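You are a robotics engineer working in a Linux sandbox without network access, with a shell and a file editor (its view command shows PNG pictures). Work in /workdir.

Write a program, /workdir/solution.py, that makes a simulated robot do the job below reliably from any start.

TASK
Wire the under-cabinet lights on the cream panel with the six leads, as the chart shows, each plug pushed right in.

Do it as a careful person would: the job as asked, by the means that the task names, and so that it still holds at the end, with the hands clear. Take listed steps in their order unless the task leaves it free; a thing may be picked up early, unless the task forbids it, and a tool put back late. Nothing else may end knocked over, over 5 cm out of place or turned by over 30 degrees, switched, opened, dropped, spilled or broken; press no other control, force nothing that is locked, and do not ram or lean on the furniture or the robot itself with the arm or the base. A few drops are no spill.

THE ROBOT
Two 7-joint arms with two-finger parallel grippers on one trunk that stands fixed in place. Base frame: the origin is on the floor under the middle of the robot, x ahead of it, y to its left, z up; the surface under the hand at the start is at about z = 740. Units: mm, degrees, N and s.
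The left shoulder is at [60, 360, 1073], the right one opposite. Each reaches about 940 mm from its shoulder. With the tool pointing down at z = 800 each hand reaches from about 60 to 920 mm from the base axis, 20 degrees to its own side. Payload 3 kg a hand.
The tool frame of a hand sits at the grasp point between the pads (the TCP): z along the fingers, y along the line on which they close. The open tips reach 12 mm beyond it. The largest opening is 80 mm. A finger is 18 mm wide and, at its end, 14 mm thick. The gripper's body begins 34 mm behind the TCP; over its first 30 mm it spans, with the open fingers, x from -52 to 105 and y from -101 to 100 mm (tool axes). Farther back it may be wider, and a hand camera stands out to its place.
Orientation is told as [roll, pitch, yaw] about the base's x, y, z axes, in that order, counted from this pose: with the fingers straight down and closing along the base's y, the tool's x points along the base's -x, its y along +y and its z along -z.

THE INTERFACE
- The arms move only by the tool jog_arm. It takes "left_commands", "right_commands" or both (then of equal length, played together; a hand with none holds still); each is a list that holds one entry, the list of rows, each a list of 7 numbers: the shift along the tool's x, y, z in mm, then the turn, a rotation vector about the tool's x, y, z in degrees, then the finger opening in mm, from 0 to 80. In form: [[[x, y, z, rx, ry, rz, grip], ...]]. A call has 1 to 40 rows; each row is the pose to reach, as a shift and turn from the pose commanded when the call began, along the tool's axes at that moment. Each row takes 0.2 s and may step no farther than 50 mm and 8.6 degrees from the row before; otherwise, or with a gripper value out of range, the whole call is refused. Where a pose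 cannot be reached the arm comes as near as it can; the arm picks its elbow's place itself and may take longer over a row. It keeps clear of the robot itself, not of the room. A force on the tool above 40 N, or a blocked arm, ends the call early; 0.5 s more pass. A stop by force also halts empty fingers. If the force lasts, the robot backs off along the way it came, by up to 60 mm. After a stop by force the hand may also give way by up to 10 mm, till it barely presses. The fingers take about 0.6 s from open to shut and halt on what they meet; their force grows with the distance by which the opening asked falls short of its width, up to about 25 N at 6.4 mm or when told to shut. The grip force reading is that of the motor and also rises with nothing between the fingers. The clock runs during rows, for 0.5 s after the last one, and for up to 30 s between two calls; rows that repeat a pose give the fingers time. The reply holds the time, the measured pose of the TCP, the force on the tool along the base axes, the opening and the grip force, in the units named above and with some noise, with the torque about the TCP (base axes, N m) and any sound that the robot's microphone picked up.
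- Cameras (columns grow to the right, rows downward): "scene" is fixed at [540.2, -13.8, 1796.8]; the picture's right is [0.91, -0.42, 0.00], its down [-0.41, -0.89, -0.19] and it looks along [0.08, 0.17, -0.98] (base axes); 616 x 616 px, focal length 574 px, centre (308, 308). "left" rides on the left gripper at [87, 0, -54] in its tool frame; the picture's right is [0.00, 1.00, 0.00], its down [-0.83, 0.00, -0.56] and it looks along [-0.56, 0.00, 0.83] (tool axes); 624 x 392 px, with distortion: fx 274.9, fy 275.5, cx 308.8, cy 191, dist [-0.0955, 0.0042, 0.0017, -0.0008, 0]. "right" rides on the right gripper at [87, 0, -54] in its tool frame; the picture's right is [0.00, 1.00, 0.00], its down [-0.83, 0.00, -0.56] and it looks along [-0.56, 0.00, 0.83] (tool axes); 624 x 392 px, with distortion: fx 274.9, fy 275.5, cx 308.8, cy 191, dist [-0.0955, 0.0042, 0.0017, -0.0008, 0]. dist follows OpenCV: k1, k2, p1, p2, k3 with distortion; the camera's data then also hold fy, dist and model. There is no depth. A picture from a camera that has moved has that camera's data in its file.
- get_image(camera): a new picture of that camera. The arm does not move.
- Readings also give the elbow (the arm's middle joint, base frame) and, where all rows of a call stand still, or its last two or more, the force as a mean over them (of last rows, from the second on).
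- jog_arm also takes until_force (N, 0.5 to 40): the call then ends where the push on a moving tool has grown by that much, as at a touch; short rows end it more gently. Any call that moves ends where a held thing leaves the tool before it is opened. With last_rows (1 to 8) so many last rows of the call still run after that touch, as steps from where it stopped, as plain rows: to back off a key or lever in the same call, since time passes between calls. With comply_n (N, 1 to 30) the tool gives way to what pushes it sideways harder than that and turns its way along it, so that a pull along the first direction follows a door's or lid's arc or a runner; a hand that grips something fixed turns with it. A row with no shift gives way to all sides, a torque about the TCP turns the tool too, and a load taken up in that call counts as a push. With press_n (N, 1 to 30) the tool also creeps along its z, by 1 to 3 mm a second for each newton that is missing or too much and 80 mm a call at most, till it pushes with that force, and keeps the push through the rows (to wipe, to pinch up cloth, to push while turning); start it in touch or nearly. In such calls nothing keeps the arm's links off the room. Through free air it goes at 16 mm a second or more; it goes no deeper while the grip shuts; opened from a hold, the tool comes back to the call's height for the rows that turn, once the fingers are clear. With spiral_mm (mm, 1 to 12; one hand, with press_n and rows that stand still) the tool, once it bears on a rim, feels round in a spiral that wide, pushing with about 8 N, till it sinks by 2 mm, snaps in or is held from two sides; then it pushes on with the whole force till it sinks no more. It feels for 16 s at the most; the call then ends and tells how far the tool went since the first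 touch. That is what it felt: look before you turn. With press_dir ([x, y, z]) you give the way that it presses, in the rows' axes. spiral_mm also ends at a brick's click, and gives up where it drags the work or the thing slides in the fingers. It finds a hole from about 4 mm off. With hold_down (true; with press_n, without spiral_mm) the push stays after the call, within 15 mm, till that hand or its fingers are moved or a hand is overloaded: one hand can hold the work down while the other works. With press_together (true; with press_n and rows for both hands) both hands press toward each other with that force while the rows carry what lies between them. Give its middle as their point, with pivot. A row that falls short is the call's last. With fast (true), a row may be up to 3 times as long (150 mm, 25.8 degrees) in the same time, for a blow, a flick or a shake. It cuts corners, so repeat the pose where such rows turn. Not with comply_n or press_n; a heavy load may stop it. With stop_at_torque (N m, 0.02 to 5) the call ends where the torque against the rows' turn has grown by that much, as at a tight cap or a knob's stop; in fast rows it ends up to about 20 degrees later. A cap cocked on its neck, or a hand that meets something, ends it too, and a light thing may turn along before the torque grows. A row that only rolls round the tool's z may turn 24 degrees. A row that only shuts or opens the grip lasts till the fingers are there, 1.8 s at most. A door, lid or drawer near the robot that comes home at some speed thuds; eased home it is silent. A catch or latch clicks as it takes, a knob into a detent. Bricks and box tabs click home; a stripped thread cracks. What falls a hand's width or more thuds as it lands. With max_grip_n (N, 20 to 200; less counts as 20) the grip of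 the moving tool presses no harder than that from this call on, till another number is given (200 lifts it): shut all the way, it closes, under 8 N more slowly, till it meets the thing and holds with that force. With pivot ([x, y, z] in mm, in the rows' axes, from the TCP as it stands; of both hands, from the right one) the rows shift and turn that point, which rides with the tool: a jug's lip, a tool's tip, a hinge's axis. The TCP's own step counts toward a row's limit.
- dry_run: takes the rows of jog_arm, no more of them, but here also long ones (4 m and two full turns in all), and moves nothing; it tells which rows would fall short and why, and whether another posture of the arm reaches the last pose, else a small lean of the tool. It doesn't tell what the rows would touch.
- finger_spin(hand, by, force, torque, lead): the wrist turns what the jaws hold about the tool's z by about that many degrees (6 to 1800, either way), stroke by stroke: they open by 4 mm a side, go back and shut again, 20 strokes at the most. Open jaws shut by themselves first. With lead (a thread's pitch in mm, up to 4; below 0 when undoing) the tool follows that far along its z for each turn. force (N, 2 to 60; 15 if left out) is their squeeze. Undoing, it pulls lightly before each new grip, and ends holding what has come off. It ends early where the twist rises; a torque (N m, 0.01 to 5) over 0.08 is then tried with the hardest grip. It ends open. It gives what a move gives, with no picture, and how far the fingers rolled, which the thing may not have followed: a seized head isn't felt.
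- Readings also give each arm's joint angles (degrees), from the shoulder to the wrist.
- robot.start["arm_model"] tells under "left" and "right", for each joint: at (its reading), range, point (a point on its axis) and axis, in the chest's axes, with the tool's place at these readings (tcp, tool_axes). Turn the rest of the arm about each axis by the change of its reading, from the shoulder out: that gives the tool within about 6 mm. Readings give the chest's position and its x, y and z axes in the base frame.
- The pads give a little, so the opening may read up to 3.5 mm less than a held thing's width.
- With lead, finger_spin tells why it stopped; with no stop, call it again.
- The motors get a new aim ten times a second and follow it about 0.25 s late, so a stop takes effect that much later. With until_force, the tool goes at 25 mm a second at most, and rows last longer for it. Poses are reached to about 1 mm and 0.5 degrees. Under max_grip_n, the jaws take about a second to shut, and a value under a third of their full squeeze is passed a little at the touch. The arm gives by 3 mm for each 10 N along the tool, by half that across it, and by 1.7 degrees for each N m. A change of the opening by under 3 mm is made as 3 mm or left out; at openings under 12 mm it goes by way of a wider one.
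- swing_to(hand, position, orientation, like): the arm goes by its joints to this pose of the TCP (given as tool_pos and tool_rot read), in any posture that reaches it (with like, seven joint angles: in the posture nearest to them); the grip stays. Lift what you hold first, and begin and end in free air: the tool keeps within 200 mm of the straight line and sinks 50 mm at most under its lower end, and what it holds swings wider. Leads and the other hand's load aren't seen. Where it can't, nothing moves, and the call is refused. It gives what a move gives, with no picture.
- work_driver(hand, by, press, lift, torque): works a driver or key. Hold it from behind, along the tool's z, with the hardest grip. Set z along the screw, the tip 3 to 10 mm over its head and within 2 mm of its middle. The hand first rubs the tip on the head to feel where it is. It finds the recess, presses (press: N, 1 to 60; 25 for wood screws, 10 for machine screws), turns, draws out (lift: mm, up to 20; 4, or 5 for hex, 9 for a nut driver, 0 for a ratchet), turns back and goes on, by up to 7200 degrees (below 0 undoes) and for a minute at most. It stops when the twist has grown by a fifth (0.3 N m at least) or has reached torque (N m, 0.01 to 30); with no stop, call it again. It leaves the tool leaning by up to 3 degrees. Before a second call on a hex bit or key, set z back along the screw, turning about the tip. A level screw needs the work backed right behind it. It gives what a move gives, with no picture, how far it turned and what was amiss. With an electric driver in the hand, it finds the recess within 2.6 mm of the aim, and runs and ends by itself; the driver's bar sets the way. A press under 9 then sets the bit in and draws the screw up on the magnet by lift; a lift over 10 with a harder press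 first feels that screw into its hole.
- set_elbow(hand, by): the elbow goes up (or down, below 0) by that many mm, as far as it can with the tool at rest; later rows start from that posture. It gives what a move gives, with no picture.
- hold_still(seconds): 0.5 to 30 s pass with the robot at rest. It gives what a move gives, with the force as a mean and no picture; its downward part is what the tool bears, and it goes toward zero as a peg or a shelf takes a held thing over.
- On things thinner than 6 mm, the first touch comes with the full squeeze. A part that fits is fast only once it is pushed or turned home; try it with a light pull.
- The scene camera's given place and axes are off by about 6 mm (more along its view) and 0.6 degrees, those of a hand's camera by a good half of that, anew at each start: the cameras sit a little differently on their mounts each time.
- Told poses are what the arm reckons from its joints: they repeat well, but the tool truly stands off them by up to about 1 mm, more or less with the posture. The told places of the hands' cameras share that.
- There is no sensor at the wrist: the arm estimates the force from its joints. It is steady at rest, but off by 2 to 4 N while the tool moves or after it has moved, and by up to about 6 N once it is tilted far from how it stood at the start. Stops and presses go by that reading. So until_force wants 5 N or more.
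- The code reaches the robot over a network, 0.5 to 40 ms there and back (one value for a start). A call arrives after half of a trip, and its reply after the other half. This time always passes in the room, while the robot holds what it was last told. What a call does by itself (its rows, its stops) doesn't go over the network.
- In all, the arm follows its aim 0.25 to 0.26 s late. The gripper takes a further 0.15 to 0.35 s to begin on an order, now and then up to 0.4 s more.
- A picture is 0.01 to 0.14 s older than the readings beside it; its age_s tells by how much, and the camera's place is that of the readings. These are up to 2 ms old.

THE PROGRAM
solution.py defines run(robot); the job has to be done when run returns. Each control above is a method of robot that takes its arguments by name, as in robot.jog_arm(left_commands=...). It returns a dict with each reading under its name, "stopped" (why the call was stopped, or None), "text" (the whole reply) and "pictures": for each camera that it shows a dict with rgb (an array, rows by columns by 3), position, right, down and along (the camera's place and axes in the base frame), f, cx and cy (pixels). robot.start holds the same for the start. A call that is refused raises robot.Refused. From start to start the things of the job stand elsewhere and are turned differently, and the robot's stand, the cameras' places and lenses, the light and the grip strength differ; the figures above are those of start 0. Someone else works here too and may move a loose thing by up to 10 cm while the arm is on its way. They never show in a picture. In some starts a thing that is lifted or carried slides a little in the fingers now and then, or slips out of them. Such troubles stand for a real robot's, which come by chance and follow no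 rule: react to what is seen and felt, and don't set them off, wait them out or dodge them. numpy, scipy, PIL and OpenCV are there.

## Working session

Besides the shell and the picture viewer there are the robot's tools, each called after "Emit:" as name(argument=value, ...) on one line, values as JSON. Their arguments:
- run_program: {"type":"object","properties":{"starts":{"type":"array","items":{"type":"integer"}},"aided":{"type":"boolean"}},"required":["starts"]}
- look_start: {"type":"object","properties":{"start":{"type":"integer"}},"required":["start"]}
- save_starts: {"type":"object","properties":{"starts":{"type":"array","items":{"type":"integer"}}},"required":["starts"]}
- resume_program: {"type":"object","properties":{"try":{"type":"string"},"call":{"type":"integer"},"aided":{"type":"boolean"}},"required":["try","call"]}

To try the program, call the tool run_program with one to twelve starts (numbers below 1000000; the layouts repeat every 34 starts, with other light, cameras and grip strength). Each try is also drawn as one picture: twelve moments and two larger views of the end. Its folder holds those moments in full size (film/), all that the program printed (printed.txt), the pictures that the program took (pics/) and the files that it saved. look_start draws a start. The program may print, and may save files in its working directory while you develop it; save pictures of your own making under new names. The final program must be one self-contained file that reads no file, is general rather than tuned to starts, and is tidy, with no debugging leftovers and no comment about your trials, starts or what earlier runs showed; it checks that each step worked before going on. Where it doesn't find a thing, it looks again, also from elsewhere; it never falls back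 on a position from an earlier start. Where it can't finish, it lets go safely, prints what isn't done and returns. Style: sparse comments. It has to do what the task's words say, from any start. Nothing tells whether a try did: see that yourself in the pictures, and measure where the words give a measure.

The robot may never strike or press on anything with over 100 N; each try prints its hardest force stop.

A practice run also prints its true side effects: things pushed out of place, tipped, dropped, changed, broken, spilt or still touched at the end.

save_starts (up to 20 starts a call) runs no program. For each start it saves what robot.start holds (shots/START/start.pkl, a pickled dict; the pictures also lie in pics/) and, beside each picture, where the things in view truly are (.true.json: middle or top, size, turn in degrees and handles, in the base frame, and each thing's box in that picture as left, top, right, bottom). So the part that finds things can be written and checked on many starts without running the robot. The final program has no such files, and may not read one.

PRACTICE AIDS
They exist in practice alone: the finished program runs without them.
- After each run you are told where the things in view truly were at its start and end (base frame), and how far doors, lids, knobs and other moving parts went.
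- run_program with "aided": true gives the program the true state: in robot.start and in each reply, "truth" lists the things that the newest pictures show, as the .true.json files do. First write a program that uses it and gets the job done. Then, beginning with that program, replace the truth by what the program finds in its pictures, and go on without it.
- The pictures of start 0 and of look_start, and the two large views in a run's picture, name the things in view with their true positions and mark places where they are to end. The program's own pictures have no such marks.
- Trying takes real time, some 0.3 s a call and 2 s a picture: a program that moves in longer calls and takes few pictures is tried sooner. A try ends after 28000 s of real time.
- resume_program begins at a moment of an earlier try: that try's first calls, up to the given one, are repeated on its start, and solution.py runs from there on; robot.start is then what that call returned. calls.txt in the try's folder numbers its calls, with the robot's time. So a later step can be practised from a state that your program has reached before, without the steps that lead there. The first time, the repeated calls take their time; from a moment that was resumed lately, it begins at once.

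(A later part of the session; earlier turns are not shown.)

View /workdir/runs/034_start117/film.png

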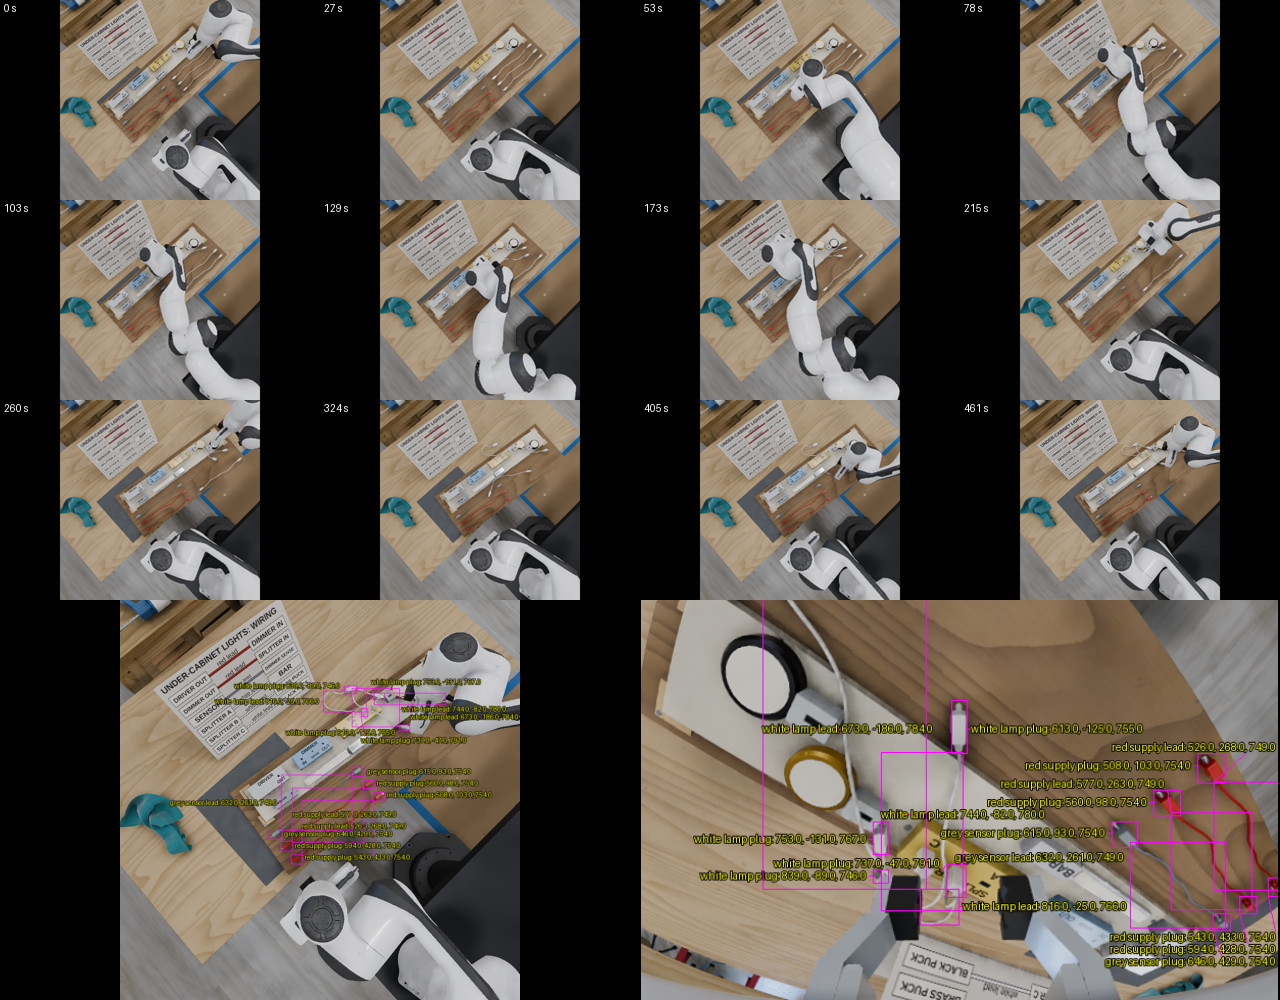

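```bash
cd /workdir && wc -l src/*.py wrap.py && cat src/1_head.py src/2_vision.py
```

```text
  115 src/1_head.py
  239 src/2_vision.py
  117 src/3_hand.py
   87 src/4_plan.py
  496 src/5_job.py
  132 wrap.py
 1186 total
"""Wires the under-cabinet light panel: six leads, twelve plugs. Units: mm, degrees, N."""
import itertools
from contextlib import suppress
from dataclasses import dataclass, replace

import cv2
import numpy as np
from scipy.optimize import least_squares, linear_sum_assignment
from scipy.spatial.transform import Rotation

# Panel frame: origin in the mouth of SPLITTER IN, y toward the driver, x away from the leads.
SOCKETS = {
    "DRIVER OUT": (0, 265), "DIMMER IN": (0, 173), "DIMMER SENSE": (0, 130), "DIMMER OUT": (0, 87),
    "SPLITTER IN": (0, 0), "SPLITTER A": (0, -40), "SPLITTER B": (0, -80), "SPLITTER C": (0, -120),
    "BRASS PUCK": (-2, -190), "BLACK PUCK": (-58, -265), "BAR": (-70, -23), "SENSOR": (-70, 265),
}
CHART = [
    ("white", "BRASS PUCK", "SPLITTER B"), ("white", "BLACK PUCK", "SPLITTER C"), ("white", "SPLITTER A", "BAR"),
    ("red", "SPLITTER IN", "DIMMER OUT"), ("red", "DIMMER IN", "DRIVER OUT"), ("grey", "DIMMER SENSE", "SENSOR"),
]
COLOUR = {socket: colour for colour, *ends in CHART for socket in ends}
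PARTNER = {a: b for _, *ends in CHART for a, b in (ends, ends[::-1])}
# In this order no seated plug stands where the hand has to lean.
ORDER = ["SPLITTER C", "SPLITTER B", "BRASS PUCK", "BLACK PUCK", "SPLITTER A", "BAR",
         "SPLITTER IN", "DIMMER OUT", "DRIVER OUT", "DIMMER IN", "SENSOR", "DIMMER SENSE"]
PANEL_TOP, BOARD, TABLE = -24, -33, -39
PANEL_EDGES = (-93, 32, -400, 385)
BLOCKS = [  # x from, x to, y from, y to, top
    (-26, 26, 240, 370, 0), (-26, 26, 65, 195, 0), (-26, 26, -140, 20, 0),
    (-83, -57, 250, 330, 0), (-83, -57, -43, 27, 0), (-82, -58, 30, 210, -11),
    (-15, 11, -210, -175, 0), (-32, 28, -270, -210, -6), (-71, -45, -285, -250, 0), (-88, -28, -345, -285, -6),
    (*PANEL_EDGES, PANEL_TOP), (-104, 43, -411, -370, -19), (-104, 43, 355, 396, -19),
]
SPLITTER_MIDDLE, DIMMER_MIDDLE = (0, -60), (0, 130)
TABLE_Z = 740

# Plug frame: origin in the middle of the body, x toward the nose, z across the wide face.
BODY = np.array([13.0, 6.0, 8.0])
ROUND = 2.2
NOSE = {"white": 9, "red": 10, "grey": 14}
HOLE = {"white": (5.8, 13.3), "red": (6.3, 6.3), "grey": (4.3, 4.3)}
CORD = 290
OPEN = 30
SPAN = 255  # from a seated plug to its loose mate
CURL = -13  # by which the springy cord turns that mate

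UP = np.array([0.0, 0.0, 1.0])


class Trouble(Exception):
    """A step did not work out."""


def turn(vector):
    return Rotation.from_rotvec(vector, degrees=True).as_matrix()


def unit(v):
    return v / np.linalg.norm(v, axis=-1, keepdims=True)


def heading(angle):
    return np.array([np.cos(np.radians(angle)), np.sin(np.radians(angle)), 0.0])


def bearing(v):
    return np.degrees(np.arctan2(v[1], v[0]))


def length(v):
    return np.linalg.norm(v, axis=-1)


def first(option):
    return option[0]


class Frame:
    def __init__(self, origin, axes):
        self.origin, self.axes = np.asarray(origin, float), np.asarray(axes, float)

    def place(self, local):
        return np.asarray(local, float) @ self.axes.T + self.origin

    def local(self, points):
        return (points - self.origin) @ self.axes

    def __matmul__(self, other):
        return Frame(self.place(other.origin), self.axes @ other.axes)

    def inverse(self):
        return Frame(-self.origin @ self.axes, self.axes.T)

    def shifted(self, by):
        return Frame(self.origin + by, self.axes)

    def nudged(self, by):
        """Shifted by by[:3] and turned by by[3:], both in its own axes."""
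        return self @ Frame(by[:3], turn(by[3:]))


def socket_at(panel, name):
    return panel.place([*SOCKETS[name], 0])


def segment_distance(points, a, b):
    along = np.clip((points - a) @ (b - a) / max((b - a) @ (b - a), 1e-6), 0, 1)
    return length(points - a - along[..., None] * (b - a))


def box_distance(points, half):
    q = np.abs(points) - half
    return length(np.maximum(q, 0)) + np.minimum(q.max(-1), 0)


class View:
    """A picture with its camera; `mount` corrects the told place of the camera."""

    def __init__(self, picture, mount=np.zeros(6)):
        self.rgb = picture["rgb"].astype(np.float32)
        self.told = Frame(picture["position"], np.column_stack([picture[k] for k in ("right", "down", "along")]))
        self.eye = self.told.nudged(mount)
        self.focal = np.array([picture["f"], picture.get("fy", picture["f"])])
        self.centre = np.array([picture["cx"], picture["cy"]])
        self.dist = np.array(picture.get("dist", np.zeros(5)), float)

    def project(self, points, eye=None):
        p = (eye or self.eye).local(points)
        x, y = (np.clip(p[..., i] / np.maximum(p[..., 2], 1), -1.6, 1.6) for i in (0, 1))
        k1, k2, p1, p2, k3 = self.dist
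        r = x * x + y * y
        s = 1 + r * (k1 + r * (k2 + r * k3))
        bent = [x * s + 2 * p1 * x * y + p2 * (r + 2 * x * x), y * s + p1 * (r + 2 * y * y) + 2 * p2 * x * y]
        return np.stack(bent, -1) * self.focal + self.centre

    def rays(self, pixels):
        flat = cv2.undistortPoints(((pixels - self.centre) / self.focal)[:, None], np.eye(3), self.dist)[:, 0]
        return unit(np.column_stack([flat, np.ones(len(flat))])) @ self.eye.axes.T

    def sample(self, image, points):
        uv = self.project(points).astype(np.float32)
        return cv2.remap(image, uv[..., 0], uv[..., 1], cv2.INTER_LINEAR)

    def shows(self, points, margin=8):
        """Inside the picture, and above the rows that the fingers fill."""
        uv = self.project(points)
        limit = [self.rgb.shape[1] - margin, self.centre[1] + 0.24 * self.focal[1]]
        return (uv > margin).all(-1) & (uv < limit).all(-1)

    def tint(self, colour):
        """About 0 on wood, lit or shaded, and about 1 on a lead of this colour."""
        r, g, b = cv2.GaussianBlur(self.rgb, (0, 0), 0.5).transpose(2, 0, 1)
        wood = (r > 1.08 * g) & (r < 1.7 * g) & (g > 1.15 * b) & (g < 2.2 * b) & (r > 25)
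        if wood.sum() < 500:
            return np.zeros_like(r)
        level = np.median(r[wood])
        if colour == "red":
            return (r - np.median(r[wood] / g[wood]) * g) / (0.6 * level)
        return (b - np.median(b[wood] / r[wood]) * r) / (0.5 * level)


def grid(frame, xs, ys, z=0.0):
    """Points of a level plane of the frame; rows follow xs, columns ys."""
    x, y = np.meshgrid(xs, ys, indexing="ij")
    return frame.place(np.stack([x, y, np.full_like(x, z, dtype=float)], -1))


def find_panels(view):
    """Rough frames that the panel may have, from its yellow splitter and blue dimmer; the likeliest first."""
    points = grid(Frame([0, 0, TABLE_Z - TABLE], np.eye(3)), np.arange(300, 1100, 2), np.arange(-700, 800, 2))
    r, g, b = np.log(view.sample(cv2.GaussianBlur(view.rgb, (0, 0), 1), points) + 4).transpose(2, 0, 1)
    lit, sallow = g > np.log(40), 2.4 * g - 1.4 * r - b
    if not lit.any():
        return []
    yellow = lit & (sallow > np.median(sallow[lit]) + 0.11) & (r > g)
    blue = lit & (b - r > 0.11) & (b - r < 0.8) & (b > g)
    blobs = []
    for mask, long in ((yellow, 160), (blue, 130)):
        mask = cv2.morphologyEx(mask.astype(np.uint8), cv2.MORPH_CLOSE, np.ones((5, 5)))
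        mask = cv2.morphologyEx(mask, cv2.MORPH_OPEN, np.ones((7, 7)))
        rects = [cv2.minAreaRect(c) for c in cv2.findContours(mask, cv2.RETR_EXTERNAL, cv2.CHAIN_APPROX_SIMPLE)[0]]
        blobs.append([points[round(v), round(u)] for (u, v), size, _ in rects
                      if -25 < 2 * max(size) - long < 60 and 35 < 2 * min(size) < 115])
    apart, frames = DIMMER_MIDDLE[1] - SPLITTER_MIDDLE[1], []
    for splitter, dimmer in sorted(itertools.product(*blobs), key=lambda pair: abs(length(pair[1] - pair[0]) - apart)):
        angle = bearing(dimmer - splitter) - 90
        if abs(length(dimmer - splitter) - apart) < 25 and abs(angle) < 45:
            axes = turn(UP * angle)
            frames.append(Frame((splitter + dimmer) / 2 - axes @ [0, SPLITTER_MIDDLE[1] + apart / 2, 0], axes))
    return frames


def find_hole(view, panel, name, gate, farthest=270):
    """Pixel of a socket's mouth within `gate` of where the panel's frame puts it, or None."""
    spot = Frame(socket_at(panel, name), panel.axes)
    sight = view.eye.origin - spot.origin
    if length(sight) > farthest or sight[2] < 0.3 * length(sight) or not view.shows(spot.origin):
        return None
    half, cell = np.array(HOLE[COLOUR[name]]) / 2, 0.25
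    reach = np.ceil((half + 3) / cell)
    inner = grid(Frame(np.zeros(3), np.eye(3)), *(np.arange(-n, n + 1) * cell for n in reach))[..., :2]
    edge = box_distance(inner, half) if COLOUR[name] == "white" else length(inner) - half[0]
    shape = np.tanh(edge / 0.7).astype(np.float32)
    slack = int(gate / cell)
    patch = view.sample(view.rgb.max(2), grid(spot, *(np.arange(-n - slack, n + slack + 1) * cell for n in reach)))
    match = cv2.matchTemplate(patch, shape, cv2.TM_CCOEFF_NORMED)
    i, j = np.unravel_index(match.argmax(), match.shape)
    under = patch[i:i + shape.shape[0], j:j + shape.shape[1]]
    if match[i, j] < 0.8 or not 0 < min(i, j) <= max(i, j) < 2 * slack or under[edge < -1].mean() > 0.8 * under[edge > 1.5].mean():
        return None
    peak = [k + (a - c) / (2 * (a - 2 * b + c)) for k, (a, b, c) in ((i, match[i - 1:i + 2, j]), (j, match[i, j - 1:j + 2]))]
    return view.project(spot.place([*((np.array(peak) - slack) * cell), 0]))


def fit_panel(views, panel, mount, gates, panel_slack, mount_slack):
    """Fits the panel (x, y, z, turn) and the camera's mount to the sockets in view."""
    x, errors = np.zeros(10), np.zeros((0, 2))

    def unpack(x):
        return panel.nudged([*x[:3], 0, 0, x[3]]), mount + x[4:]

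    def misses(x):
        frame, fix = unpack(x)
        eyes = {view: view.told.nudged(fix) for view in views}
        return np.array([view.project(socket_at(frame, name), eyes[view]) - uv for view, name, uv in seen])

    for gate in gates:
        frame, fix = unpack(x)
        for view in views:
            view.eye = view.told.nudged(fix)
        seen = [(view, name, find_hole(view, frame, name, gate)) for view in views for name in SOCKETS]
        seen = [s for s in seen if s[2] is not None]
        if not seen:
            return panel, mount, []
        slack = np.r_[panel_slack, mount_slack]
        x = slack * least_squares(lambda w: np.r_[softened(misses(w * slack).ravel() / 0.3), w], x / slack).x
        errors = length(misses(x))
    return *unpack(x), [name for (_, name, _), e in zip(seen, errors) if e < 1.5]


def softened(residuals):
    """Residuals whose squares grow only as the logarithm, so that outliers count little."""
    return np.sign(residuals) * np.sqrt(4 * np.log1p(residuals ** 2 / 4))


def plug_distance(points):
    """Signed distance to the body and its strain relief, in the plug's frame."""
    body = box_distance(points, BODY - ROUND) - ROUND
    back = -points[..., 0] - BODY[0]
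    relief = np.maximum(length(points[..., 1:]) - 3.5 + back / 8, np.abs(back - 3) - 5)
    return np.minimum(body, relief)


def outline(view, plug, colour):
    """Rays through the edges that the lead's colour has around the plug."""
    corners = view.project(plug.place(list(itertools.product((-27, 20), (-13, 13), (-14, 14)))))
    low = np.maximum(corners.min(0), 0).astype(int)
    high = np.minimum(corners.max(0), view.rgb.shape[1::-1]).astype(int)
    if (high - low).min() < 8:
        return np.zeros((0, 3))
    crop = cv2.resize(view.tint(colour)[low[1]:high[1], low[0]:high[0]], None, fx=4, fy=4, interpolation=cv2.INTER_CUBIC)
    disc = cv2.getStructuringElement(cv2.MORPH_ELLIPSE, (17, 17))
    top, bottom = cv2.dilate(crop, disc), cv2.erode(crop, disc)
    contours = cv2.findContours((crop > (top + bottom) / 2).astype(np.uint8), cv2.RETR_LIST, cv2.CHAIN_APPROX_NONE)[0]
    u, v = np.concatenate([np.zeros((0, 2), int), *(c[::4, 0] for c in contours)]).T
    sharp = (top[v, u] > 0.35) & (bottom[v, u] < 0.5 * top[v, u])
    sharp &= (np.minimum(u, v) > 0) & (u < crop.shape[1] - 1) & (v < crop.shape[0] - 1)
    pixels = (np.column_stack([u, v])[sharp] + 0.5) / 4 - 0.5 + low
    return view.rays(pixels) if len(pixels) else np.zeros((0, 3))


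def fit_plug(views, plug, colour, slack, gates=(5, 2.5, 1.2)):
    """Fits the plug's shape to its outlines. Returns its frame and the worst view's share of matched outline."""
    rays = [outline(view, plug, colour) for view in views]
    eyes = np.concatenate([np.tile(view.eye.origin, (len(r), 1)) for view, r in zip(views, rays)])
    owner = np.concatenate([np.full(len(r), i) for i, r in enumerate(rays)])
    rays, slack, w = np.concatenate(rays), np.asarray(slack, float), np.zeros(6)
    if len(rays) < 20:
        return plug, 0.0

    def grazes(frame):
        """Where each ray comes nearest to the plug, and how near."""
        depth = ((frame.origin - eyes) * rays).sum(1)[:, None] + np.arange(-20, 20, 0.7)
        points = eyes[:, None] + depth[..., None] * rays[:, None]
        gaps = plug_distance(frame.local(points))
        return points[np.arange(len(rays)), gaps.argmin(1)], gaps.min(1)

    for gate in np.repeat(gates, 2):
        frame = plug.nudged(w * slack)
        points, gaps = grazes(frame)
        x, across = frame.local(points)[:, 0], length(frame.local(points)[:, 1:])
        used = (np.abs(gaps) < gate) & (x > -20) & ((x < 12) | (across > 4.5))
        if used.sum() < 20:
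            return plug, 0.0
        normals = np.stack([plug_distance(frame.local(points[used] + d)) - plug_distance(frame.local(points[used] - d))
                            for d in 0.7 * np.eye(3)], -1)
        normals = unit(normals - rays[used] * (normals * rays[used]).sum(1, keepdims=True) + 1e-9) @ frame.axes
        slopes = -np.column_stack([normals, np.radians(np.cross(frame.local(points[used]), normals))]) * slack
        weights = 1 / (0.3 * gate) / np.hypot(1, gaps[used] / (0.3 * gate))
        w = w + np.linalg.lstsq(np.r_[slopes * weights[:, None], np.eye(6)], np.r_[-gaps[used] * weights, -w], rcond=None)[0]
    frame = plug.nudged(w * slack)
    points, gaps = grazes(frame)
    on_body = (np.abs(gaps) < 0.6) & (np.abs(frame.local(points)[:, 0]) < 12)
    return frame, min((on_body & (owner == i)).sum() / (0.85 * 48 * view.focal[0] / length(view.eye.origin - frame.origin))
                      for i, view in enumerate(views))


def panel_colour(views, panel):
    """The colour of the panel's bare middle strip, as a reference for white."""
    points = grid(panel, np.arange(-46, -36, 2), np.arange(-170, 340, 4), PANEL_TOP)
    return np.median(np.concatenate([view.sample(view.rgb, points)[view.shows(points)] for view in views]), 0)


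def hidden_by_panel(view, panel):
    mask = np.zeros(view.rgb.shape[:2], np.uint8)
    for x0, x1, y0, y1, top in BLOCKS:
        cuts = np.linspace(y0 - 1.5, y1 + 1.5, 2 + int((y1 - y0) / 60))
        for ys in zip(cuts, cuts[1:]):
            uv = view.project(panel.place(list(itertools.product((x0 - 1.5, x1 + 1.5), ys, (max(top - 24, BOARD), top)))))
            cv2.fillConvexPoly(mask, cv2.convexHull(uv.round().astype(np.int32)), 1)
    return mask


def spot_plugs(view, panel, white):
    """Colours and rough frames of the plugs that lie beside the panel."""
    middle = panel.local(view.eye.origin + 230 * view.eye.axes[:, 2])
    points = grid(panel, np.arange(-330, 160.0), middle[1] + np.arange(-330, 330.0), BOARD + BODY[2])
    sight = view.eye.origin - points
    good = view.shows(points) & (sight[..., 2] > 0.6 * length(sight))
    beside = view.sample(hidden_by_panel(view, panel), points) == 0
    r, g, b = view.sample(cv2.GaussianBlur(view.rgb, (0, 0), 0.6) / white.astype(np.float32), points).transpose(2, 0, 1)
    angles, found = np.arange(0, 360, 4), []
    spokes = np.array([heading(a)[:2] for a in angles])[:, None] * np.arange(14, 37)[:, None]
    for colour, mask in (("red", (r > 1.75 * g + 0.03)), ("white", (b > 0.85 * r + 0.01) & beside)):
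        mask = (mask & good).astype(np.uint8)
        bodies = cv2.morphologyEx(mask, cv2.MORPH_OPEN, cv2.getStructuringElement(cv2.MORPH_ELLIPSE, (9, 9)))
        count, labels, stats, centres = cv2.connectedComponentsWithStats(bodies)
        soft = cv2.GaussianBlur(mask.astype(np.float32), (0, 0), 1.5)
        for k in range(1, count):
            j, i, wide, tall, area = stats[k]
            near = np.s_[max(i - 4, 0):i + tall + 4, max(j - 4, 0):j + wide + 4]
            if not 200 < area < 1000 or max(wide, tall) > 52 or not good[near].all():
                continue
            at = (centres[k][::-1] + spokes).astype(np.float32)
            cord = cv2.remap(soft, at[..., 1], at[..., 0], cv2.INTER_LINEAR).mean(1)
            if cord.max() < 0.35:
                continue
            shade = np.percentile(r[labels == k], 80) / np.percentile(r[near][mask[near] == 0], 60)
            origin = points[round(centres[k][1]), round(centres[k][0])]
            found.append(("grey" if colour == "white" and shade < 1.53 else colour,
                          Frame(origin, panel.axes @ turn(UP * (angles[cord.argmax()] + 180)))))
    return found
```

```bash
cd /workdir && cat src/3_hand.py src/4_plan.py
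```

```text
DOWN = np.diag([-1.0, 1.0, -1.0])
CAMERA = np.array([87.0, 0.0, -54.0])
TIP = np.array([9.0, 0.0, 12.0])  # the fingertips' edge on the camera's side


def pose(origin, roll=0.0, pitch=0.0, yaw=0.0):
    return Frame(origin, Rotation.from_euler("xyz", [roll, pitch, yaw], degrees=True).as_matrix() @ DOWN)


class Hand:
    def __init__(self, robot, side):
        self.robot, self.side, self.reply = robot, side, robot.start
        self.sign = 1 if side == "left" else -1
        self.shoulder = np.add(robot.start["chest position"], robot.start["arm_model"][side]["point"][0])
        self.mid_yaw = -40 if side == "left" else 70
        self.aim, self.grip = self.tool, min(self.read("opening"), 80.0)
        self.mount, self.white, self.panel_z = np.zeros(6), None, None
        self.heard, self.idle = "", np.zeros(3)

    def read(self, name):
        return np.array(self.reply[f"{self.side}_{name}"], float)[()]

    @property
    def tool(self):
        return pose(self.read("tool_pos"), *self.read("tool_rot"))

    @property
    def load(self):
        return self.read("contact_force") - self.idle

    def numbers(self, frame):
        """Position and angles, the yaw counted within the wrist's range."""
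        roll, pitch, yaw = Rotation.from_matrix(frame.axes @ DOWN).as_euler("xyz", degrees=True)
        return np.array([*frame.origin, roll, pitch, (yaw - self.mid_yaw + 180) % 360 + self.mid_yaw - 180])

    def path(self, waypoints, step, swing):
        poses, last = [], self.numbers(self.aim)
        for goal in map(self.numbers, waypoints):
            count = max(1, int(np.ceil(max(length((goal - last)[:3]) / step, length((goal - last)[3:]) / swing))))
            poses += [pose(n[:3], *n[3:]) for n in np.linspace(last, goal, count + 1)[1:]]
            last = goal
        return poses

    def commands(self, poses):
        steps = [self.aim.inverse() @ p for p in poses]
        rows = [[*map(float, [*s.origin, *Rotation.from_matrix(s.axes).as_rotvec(degrees=True), self.grip])] for s in steps]
        return {f"{self.side}_commands": [rows]}

    def jog(self, poses, **options):
        self.reply = self.robot.jog_arm(**self.commands(poses), **options)
        self.heard += str(self.reply.get("heard", ""))

    def move(self, *waypoints, step=40, swing=7, rest=0, grip=None, **options):
        """Returns False where a force stopped the hand."""
        self.grip = self.grip if grip is None else grip
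        poses = self.path(waypoints or [self.aim], step, swing)
        poses += poses[-1:] * rest
        for k in range(0, len(poses), 20):
            self.jog(poses[k:k + 20], **options)
            if self.reply["stopped"]:
                line = self.path(poses[k:k + 20], 0.25, 1)
                self.aim = min(line, key=lambda p: length(p.origin - self.tool.origin))
                if length(self.aim.origin - self.tool.origin) > 3:
                    self.aim = self.tool
                return False
            self.aim = poses[k:k + 20][-1]
        return True

    def go(self, *waypoints, **options):
        """A move through free air."""
        if not self.move(*waypoints, **options):
            raise Trouble(f"the {self.side} hand was stopped on its way")
        miss = self.aim.inverse() @ self.tool
        shift, angle = length(miss.origin), np.degrees(Rotation.from_matrix(miss.axes).magnitude())
        if shift > 0.7 or angle > 1:
            self.aim = self.tool
        self.idle = self.read("contact_force")
        return shift < 3.5 and angle < 3

    def ease(self):
        """Gives way until the force is as it last was in free air."""
        for _ in range(5):
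            if length(self.load) > 3:
                self.move(self.aim.shifted(0.35 * self.load), step=3, rest=1)
        self.aim = self.tool

    def look(self):
        return View(self.robot.get_image(camera=self.side)["pictures"][self.side], self.mount)

    def stretch(self, frame):
        """Distance of the wrist from the shoulder."""
        x, y, z = frame.local(self.shoulder)
        return np.hypot(np.hypot(x, y) - 88, z + 207)

    def twist(self, frame):
        """How far the last joint would stand from the middle of its range."""
        return abs(self.sign * (self.numbers(frame)[5] - bearing(frame.origin - self.shoulder)) + 45)

    def at_height(self, z):
        return self.aim.shifted(UP * (z - self.aim.origin[2]))

    def rise(self, z):
        if self.aim.origin[2] < z - 1:
            self.go(self.at_height(z))

    def swing(self, origin):
        """To a place in free air, with the fingers down and the elbow on top."""
        out = self.sign * bearing(origin - self.shoulder)
        like = [-out, (length((origin - self.shoulder)[:2]) - 520) / 7, 0, 125, 0, 55, -out]
        try:
            self.reply = self.robot.swing_to(hand=self.side, position=list(map(float, origin)), orientation=[0, 0, 0],
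                                             like=list(map(float, like)))
            self.aim = self.tool if self.reply["stopped"] else pose(origin)
        except self.robot.Refused:
            self.go(pose(origin))


def shell(outline_xz, y0, y1, pitch=7):
    """Points on the sides of a prism of the tool's frame."""
    corners = np.array(outline_xz, float)
    ring = np.concatenate([np.linspace(a, b, 2 + int(length(b - a) / pitch))[:-1] for a, b in zip(corners, np.roll(corners, -1, 0))])
    return np.array([(x, y, z) for x, z in ring for y in np.linspace(y0, y1, 2 + int(abs(y1 - y0) / pitch))])


PALM = np.concatenate([
    shell([(-23, -35), (23, -35), (31, -60), (31, -95), (-31, -95), (-31, -60)], -101, 101, 10),
    shell([(-52, -45), (-30, -45), (-30, -83), (-52, -83)], -18, 18),
    shell([(97, -47), (108, -67), (90, -81), (28, -100), (28, -88), (77, -61)], -12, 12),
    shell([(-45, -100), (45, -100), (45, -170), (-45, -170)], -35, 35, 14),
])


def hand_points(opening):
    finger = np.concatenate([shell([(-9, 12), (9, 12), (9, -8), (-9, -8)], 0, 14, 6),
                             shell([(-9, -8), (9, -8), (10, -35), (-10, -35)], 8, 26, 9)]) + [0, opening / 2, 0]
    return np.concatenate([PALM, finger, finger * [1, -1, 1]])


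def clearance(tool, opening, boxes):
    """Least gap between the hand and the boxes; the fingertips may come nearer than the rest."""
    local = hand_points(opening)
    points, bonus = tool.place(local), 3.0 * (local[:, 2] > 0)
    near = [(frame, half) for frame, half in boxes if box_distance(frame.local(tool.origin), half) < 190]
    return min([20, *((box_distance(frame.local(points), half) + bonus).min() for frame, half in near)])


@dataclass
class Grasp:
    angle: float  # between the fingers and the plug's nose
    back: float  # of the TCP behind the body's front face
    skew: float = 0  # of the hand against the plug, which the pads turn square
    flip: bool = False  # the camera on the cord's side

    @property
    def opening(self):
        return OPEN + abs(self.skew) / 4

    def tool(self, plug):
        nose = turn(UP * self.skew) @ plug.axes[:, 0]
        up = unit(UP - nose * nose[2])
        c, s = heading(self.angle)[:2]
        x, z = (s * nose + c * up) * (-1 if self.flip else 1), c * nose - s * up
        height = 12 * s + 9 * abs(c) - (3 if is_flat(plug) else 4)
        return Frame(plug.origin + (BODY[0] - self.back) * nose + height * up, np.column_stack([x, np.cross(z, x), z]))


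def is_flat(plug):
    return abs(plug.axes[2, 1]) > abs(plug.axes[2, 2])


def width(plug):
    return 2 * BODY[2 if is_flat(plug) else 1]


def resting(point, yaw, flat, floor):
    """The frame of a plug that lies on a level surface."""
    return Frame([*point[:2], floor + BODY[1 if flat else 2]], turn(UP * yaw) @ turn([90 * flat, 0, 0]))


def squeezed(tool, plug):
    """The plug's frame in the tool's, once the pads have centred and squared it."""
    hold = tool.inverse() @ plug
    nose, across = unit(hold.axes[:, 0] * [1, 0, 1]), np.array([0.0, 1.0, 0.0])
    side = np.cross(across, nose) if is_flat(plug) else across
    return Frame(hold.origin * [1, 0, 1], np.column_stack([nose, side, np.cross(nose, side)]))


def seated(hold, mouth, lean):
    """The tool's frame with the held plug home in a socket, leaning toward the bearing `lean`."""
    nose, across = hold.axes[:, 0], np.array([0.0, 1.0, 0.0])
    toward = unit(np.cross(across, nose))
    axes = np.column_stack([-UP, heading(lean), np.cross(-UP, heading(lean))]) @ np.array([nose, toward, np.cross(nose, toward)])
    return Frame(mouth - axes @ hold.place([BODY[0], 0, 0]), axes)


@dataclass(eq=False)
class Plug:
    colour: str
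    frame: Frame
    mate: "Plug" = None
    socket: str = None
    laid: tuple = ()  # places where it has been put down
```

```bash
cd /workdir && sed -n 1,260p src/5_job.py
```

```text
STATIONS = {  # x, y, z in the panel's frame, pitch, yaw
    "left": [(-50, 95, 115, 0, 0), (-25, 245, 80, 35, 90), (-40, 130, 110, -30, 0), (-25, -25, 80, 22, -90), (-10, -30, 110, -38, -90)],
    "right": [(-70, -155, 105, -10, 0), (-35, -195, 85, 12, -70), (-45, -200, 80, -3, 90), (-30, -230, 110, -38, 90)],
}
BIAS = (1.2, 1.2, 0, 2.4)
PUSH = np.array([-0.2, 0.0, -1.0])  # a loaded arm gives forward


class Job:
    def __init__(self, robot):
        self.robot = robot
        self.hands = self.left, self.right = Hand(robot, "left"), Hand(robot, "right")
        self.panel, self.plugs, self.active, self.views = None, [], None, []
        self.held, self.way_back, self.vantage, self.jammed = None, [], 1, set()

    def level(self, height):
        return self.panel.origin[2] + height

    def use(self, hand):
        """Parks the other hand, and brings this one up with its elbow on top."""
        if self.active is not hand:
            for other in self.hands:
                if other is not hand and self.active in (None, other):
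                    self.park(other)
            self.active = hand
            if hand.panel_z:
                self.panel.origin[2] = hand.panel_z
        hand.rise(TABLE_Z + 180)
        shoulder, _, roll = hand.read("joint angles")[:3]
        if abs(roll) > 40 or abs(shoulder) > 70 or hand.aim.origin[0] < 500:
            hand.rise(TABLE_Z + 250)
            hand.swing(np.array([620, 200 * hand.sign, TABLE_Z + 260]))

    def park(self, hand):
        hand.rise(TABLE_Z + 230)
        hand.go(pose([430, 430 * hand.sign, TABLE_Z + 260]))

    def overviews(self):
        yield View(self.robot.start["pictures"]["scene"])
        for hand, y in ((self.left, 250), (self.right, -100), (self.left, 500), (self.right, -400)):
            self.use(hand)
            hand.go(pose([640, y, TABLE_Z + 260]), grip=80, rest=1)
            yield hand.look()

    def locate_panel(self):
        for view in self.overviews():
            for self.panel in find_panels(view)[:2]:
                if all(map(self.calibrate, self.hands)):
                    return
        raise Trouble("the panel was not found")

    def calibrate(self, hand):
        """Looks at the sockets from several sides, to learn the panel's place and the camera's mount."""
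        self.use(hand)
        views = []
        for *origin, pitch, yaw in STATIONS[hand.side]:
            hand.go(self.panel @ pose(origin, 0, pitch, yaw), grip=80, rest=1)
            views.append(hand.look())
        closer = [frame for frame in find_panels(views[0]) if length(frame.origin - self.panel.origin) < 40]
        for guess in [self.panel, *closer]:
            panel, mount, seen = fit_panel(views, guess, np.zeros(6), (11, 7, 4, 2), [10, 10, 5, 2], [3, 3, 6, .4, .4, .4])
            if len(seen) >= 2.5 * len(views):
                self.panel, hand.mount, hand.panel_z = panel, mount, panel.origin[2]
                hand.white = panel_colour(views, panel)
                return True
        return False

    def find_leads(self):
        """Finds the twelve plugs and pairs them."""
        for hand, x, y in ((self.right, -205, -220), (self.left, -205, 200), (self.left, -235, 0),
                           (self.right, -250, -330), (self.left, -250, 330), (self.left, -150, 100)):
            self.use(hand)
            hand.go(self.panel @ pose([x, y, 175], 0, 10), rest=1)
            for colour, frame in spot_plugs(hand.look(), self.panel, hand.white):
                if all(length(frame.origin - p.frame.origin) > 18 for p in self.plugs):
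                    self.plugs.append(Plug(colour, frame))
            if len(self.plugs) >= 12:
                break

        def misfit(pair):
            a, b = (p.frame for p in pair)
            span = a.place([-21, 0, 0]) - b.place([-21, 0, 0])
            return abs(length(span) - CORD) / 100 + length(unit(span) - a.axes[:, 0]) + length(unit(span) + b.axes[:, 0])

        for a, b in sorted(itertools.combinations(self.plugs, 2), key=misfit):
            if a.colour == b.colour and not a.mate and not b.mate:
                a.mate, b.mate = b, a
        self.plugs = [p for p in self.plugs if p.mate]

    def survey(self, hand, point):
        """Two pictures of a place."""
        self.use(hand)
        out = bearing(point - hand.shoulder)
        views = []
        for behind, aside, pitch in ((130, -45, -7), (60, 45, 6)):
            eye = np.array([*point[:2], self.level(195)]) - behind * heading(out) + aside * self.vantage * heading(out + 90)
            tools = [pose(eye, pitch=p, yaw=out).nudged([*-CAMERA, 0, 0, 0]) for p in np.linspace(pitch, -12, 4)]
            hand.go(next((tool for tool in tools if hand.stretch(tool) < 700), tools[-1]), grip=OPEN, rest=1)
            views.append(hand.look())
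        return views

    def refine(self, views, colour, frame, slack):
        """Fits a plug to the pictures; one that lies about level on the board is taken to rest on it."""
        frame, quality = fit_plug(views, frame, colour, slack)
        rest = resting(frame.origin, bearing(frame.axes[:, 0]), is_flat(frame), self.level(BOARD))
        if abs(rest.origin[2] - frame.origin[2]) < 2.8 and abs(frame.axes[2, 0]) < 0.15:
            free = [3, 0, 3, 0, 6, 0] if is_flat(frame) else [3, 3, 0, 0, 0, 6]
            rest, rest_quality = fit_plug(views, rest, colour, free)
            if rest_quality > max(0.5 * quality, 0.6):
                return rest, rest_quality
        return frame, quality

    def measure(self, views, colour, rough):
        """The likelier of the two ways that a plug can lie."""
        def score(fit):
            roll = np.degrees(np.arctan2(*sorted(np.abs(fit[0].axes[2, 1:]))))
            return fit[1] - roll / 50

        guesses = [resting(rough.origin, bearing(rough.axes[:, 0]), flat, self.level(BOARD)) for flat in (False, True)]
        return max((self.refine(views, colour, guess, [6, 6, 6, 20, 11, 11]) for guess in guesses), key=score)

    def update(self, hand, views, wanted):
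        """Brings the places of the loose plugs up to date. Returns those that were measured, and places worth a closer look."""
        missing, found, doubtful = [p for p in self.plugs if not p.socket], [], []
        for colour, rough in [spot for view in views[::-1] for spot in spot_plugs(view, self.panel, hand.white)]:
            same = [p for p in self.plugs if not p.socket and length(p.frame.origin - rough.origin) < 9]
            if same and length(same[0].frame.origin - wanted.frame.origin) > 60:
                missing = [p for p in missing if p is not same[0]]
            elif all(length(frame.origin - rough.origin) > 14 for _, frame in found):
                frame, quality = self.measure(views, colour, rough)
                if quality > 0.55:
                    found.append((colour, frame))
                elif (colour == "red") == (wanted.colour == "red"):
                    doubtful.append(rough.origin)
        cost = np.array([[np.sqrt(length(p.frame.origin - frame.origin)) + 6 * (not views[-1].shows(p.frame.origin))
                          + 2 * (p.colour != colour) + 100 * ((p.colour == "red") != (colour == "red"))
                          for p in missing] for colour, frame in found]).reshape(len(found), len(missing))
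        pairs = [(found[i][1], missing[j]) for i, j in zip(*linear_sum_assignment(cost)) if cost[i, j] < 50]
        for frame, plug in pairs:
            plug.frame = frame
        return [plug for _, plug in pairs], doubtful

    def within_reach(self, hand, point):
        """This hand if it reaches the point, else the nearer one."""
        return hand if length((point - hand.shoulder)[:2]) < 770 else min(self.hands, key=lambda h: length(point - h.shoulder))

    def locate(self, hand, plug):
        """Looks for a plug, by this hand if it can; returns the hand that saw it."""
        sweep = [self.panel.place([-185, y, BOARD]) for y in range(-360, 361, 120)]
        places = [plug.frame.origin, *sorted(sweep, key=lambda point: length(point - plug.frame.origin))[:4]]
        for k, point in enumerate(places):
            looker = self.within_reach(hand, point)
            self.views = self.survey(looker, point)
            measured, doubtful = self.update(looker, self.views, plug)
            if plug in measured:
                return looker
            fresh = [spot for spot in doubtful if all(length(spot - place) > 30 for place in places[:k + 1])]
            if len(places) < 8:
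                places[k + 1:k + 1] = fresh[:1]
        raise Trouble(f"a {plug.colour} plug was not found")

    def obstacles(self, moved):
        """Boxes that the hand must not touch, and boxes around the cords that rise from the sockets."""
        def box(x0, x1, y0, y1, z1, z0=-80):
            return self.panel.nudged([(x0 + x1) / 2, (y0 + y1) / 2, (z0 + z1) / 2, 0, 0, 0]), np.array([x1 - x0, y1 - y0, z1 - z0]) / 2

        hard, soft = [box(*block) for block in BLOCKS] + [box(-600, 400, -900, 900, BOARD)], []
        for plug in self.plugs:
            if plug.socket:
                x, y = SOCKETS[plug.socket]
                hard += [box(x - 8, x + 8, y - 8, y + 8, 26, 0), box(x - 3, x + 3, y - 3, y + 3, 34, 0)]
                soft.append(box(x - 12, x + 12, y - 12, y + 12, 100, 34))
            elif plug is not moved:
                hard.append((plug.frame, BODY + [9, 1, 0]))
        return hard, soft

    def pose_cost(self, hand, tool, opening, obstacles):
        stretch = hand.stretch(tool)
        if stretch > 712 or hand.twist(tool) > 155:
            return np.inf
        hard, soft = (clearance(tool, opening, boxes) for boxes in obstacles)
        return np.inf if hard < 1.5 else max(0, 7 - hard) ** 2 + max(0, 10 - soft) / 2 + max(0, stretch - 690) / 3

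    def best_lean(self, hand, plug, hold, socket, obstacles):
        flat = abs(hold.axes[1, 2]) > 0.7
        leans = range(60, 271, 15) if plug.colour != "white" else [180] if flat else [90, 270]
        mouth, options = socket_at(self.panel, socket), []
        for lean in bearing(self.panel.axes[:, 0]) + np.array(leans):
            cost = self.pose_cost(hand, seated(hold, mouth, lean), 26 if flat else 22, obstacles)
            to_mate = heading(lean) @ unit(plug.mate.frame.origin - mouth)
            options.append((cost + 2 * to_mate + 2 + 8 * flat * to_mate ** 2, lean))
        return min(options)

    def socket_grasps(self, hand, plug, socket, obstacles):
        """The grasps that leave room at the socket, each with its cost."""
        options = []
        least = 33 - np.degrees(np.arcsin(plug.frame.axes[2, 0]))  # a flatter hand would press a rising cord down
        for angle, back in itertools.product((36, 38, 41, 45, 50), (21, 24)):
            hold = squeezed(Grasp(angle, back).tool(plug.frame), plug.frame)
            cost = self.best_lean(hand, plug, hold, socket, obstacles)[0] + abs(angle - 42) / 4 + (back - 21) / 2
            options.append((cost + np.clip(least - angle, 0, 12), Grasp(angle, back)))
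        return sorted((option for option in options if option[0] < np.inf), key=first)

    def best_grasp(self, hand, frame, grasps, obstacles, skews=(0, -12, 12, -24, 24)):
        best = np.inf, None
        for cost, grasp in sorted(((cost + skew ** 2 / 50, replace(grasp, skew=skew)) for cost, grasp in grasps for skew in skews), key=first):
            if cost < best[0]:
                best = min(best, (cost + self.pose_cost(hand, grasp.tool(frame), grasp.opening, obstacles), grasp), key=first)
        return best

    def free_places(self, plug):
        """Places on the board where the plug's springy cord would let it lie, clear of the other leads; each with its cost."""
        anchor, others = plug.mate.frame.origin, [p for p in self.plugs if not p.socket and p not in (plug, plug.mate)]
        for angle in range(0, 360, 3):
            frame = resting(anchor + (SPAN if plug.mate.socket else CORD + 25) * heading(angle), angle + CURL * bool(plug.mate.socket),
                            is_flat(plug.frame), self.level(BOARD))
            x, y, _ = self.panel.local(frame.origin)
            if -245 < x < -120 and abs(y) < 395:
                line = frame.place([[along, 0, 0] for along in (25, 0, -25, -50)])[:, :2]
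                gap = min([40, *(segment_distance(line, p.frame.place([25, 0, 0])[:2], p.mate.frame.origin[:2]).min() for p in others)])
                again = sum(length(frame.origin - place) < 20 for place in plug.laid)
                yield (40 - gap) / 2 + length(frame.origin - plug.frame.origin) / 40 + 12 * again, frame

    def plan_move(self, hand, mover, plug, grasps, obstacles):
        """How `mover` takes the plug from above, and where it lays it for `hand`."""
        steep = [((90 - angle) / 5 + 10 * flip, Grasp(angle, 15, 0, flip)) for angle in (90, 70, 55) for flip in (False, True)]
        steep = [(cost + self.pose_cost(mover, grasp.tool(plug.frame), OPEN, obstacles), grasp) for cost, grasp in steep]
        best = np.inf, None, None
        for cost, frame in sorted(self.free_places(plug), key=first):
            for bend in (-6, 6):
                if cost < best[0]:
                    cost += self.best_grasp(hand, Frame(frame.origin, turn(UP * bend) @ frame.axes), grasps, obstacles)[0] / 2
            if cost < best[0]:
                extra, lift = self.best_grasp(mover, frame, steep, obstacles, skews=(0,))
                best = min(best, (cost + extra / 2, lift, frame), key=first)
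        return best

    def see(self, hand, plug, views):
        """Measures the plug once more, with a new picture."""
        frame, quality = self.refine([*views, hand.look()], plug.colour, plug.frame, [4, 4, 4, 10, 8, 8])
        if quality < 0.5:
            raise Trouble("the plug is no longer where it was")
        plug.frame = frame

    def pick(self, hand, plug, grasp):
        above = grasp.tool(plug.frame).shifted(45 * UP)
        if not hand.go(above.shifted(80 * UP), above, grip=grasp.opening, rest=1):
            raise Trouble("the plug is out of reach")
        self.see(hand, plug, self.views)
        if not hand.go(grasp.tool(plug.frame).shifted(15 * UP), step=15, grip=grasp.opening - 19 + width(plug.frame), rest=1):
            raise Trouble("the plug is out of reach")
        return self.take(hand, plug, grasp.tool(plug.frame))

    def take(self, hand, plug, tool):
        """Closes on the plug and lifts it; returns its frame in the tool's."""
        if not hand.move(tool, step=4, rest=1, until_force=10) and length(hand.tool.origin - tool.origin) > 2.5:
            raise Trouble("the fingers met something on the way down")
        hand.move(grip=0, rest=1)
        if abs(hand.read("opening") + 0.7 - width(plug.frame)) > 1.3:
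            raise Trouble(f"the fingers closed to {hand.read('opening'):.1f} mm")
```

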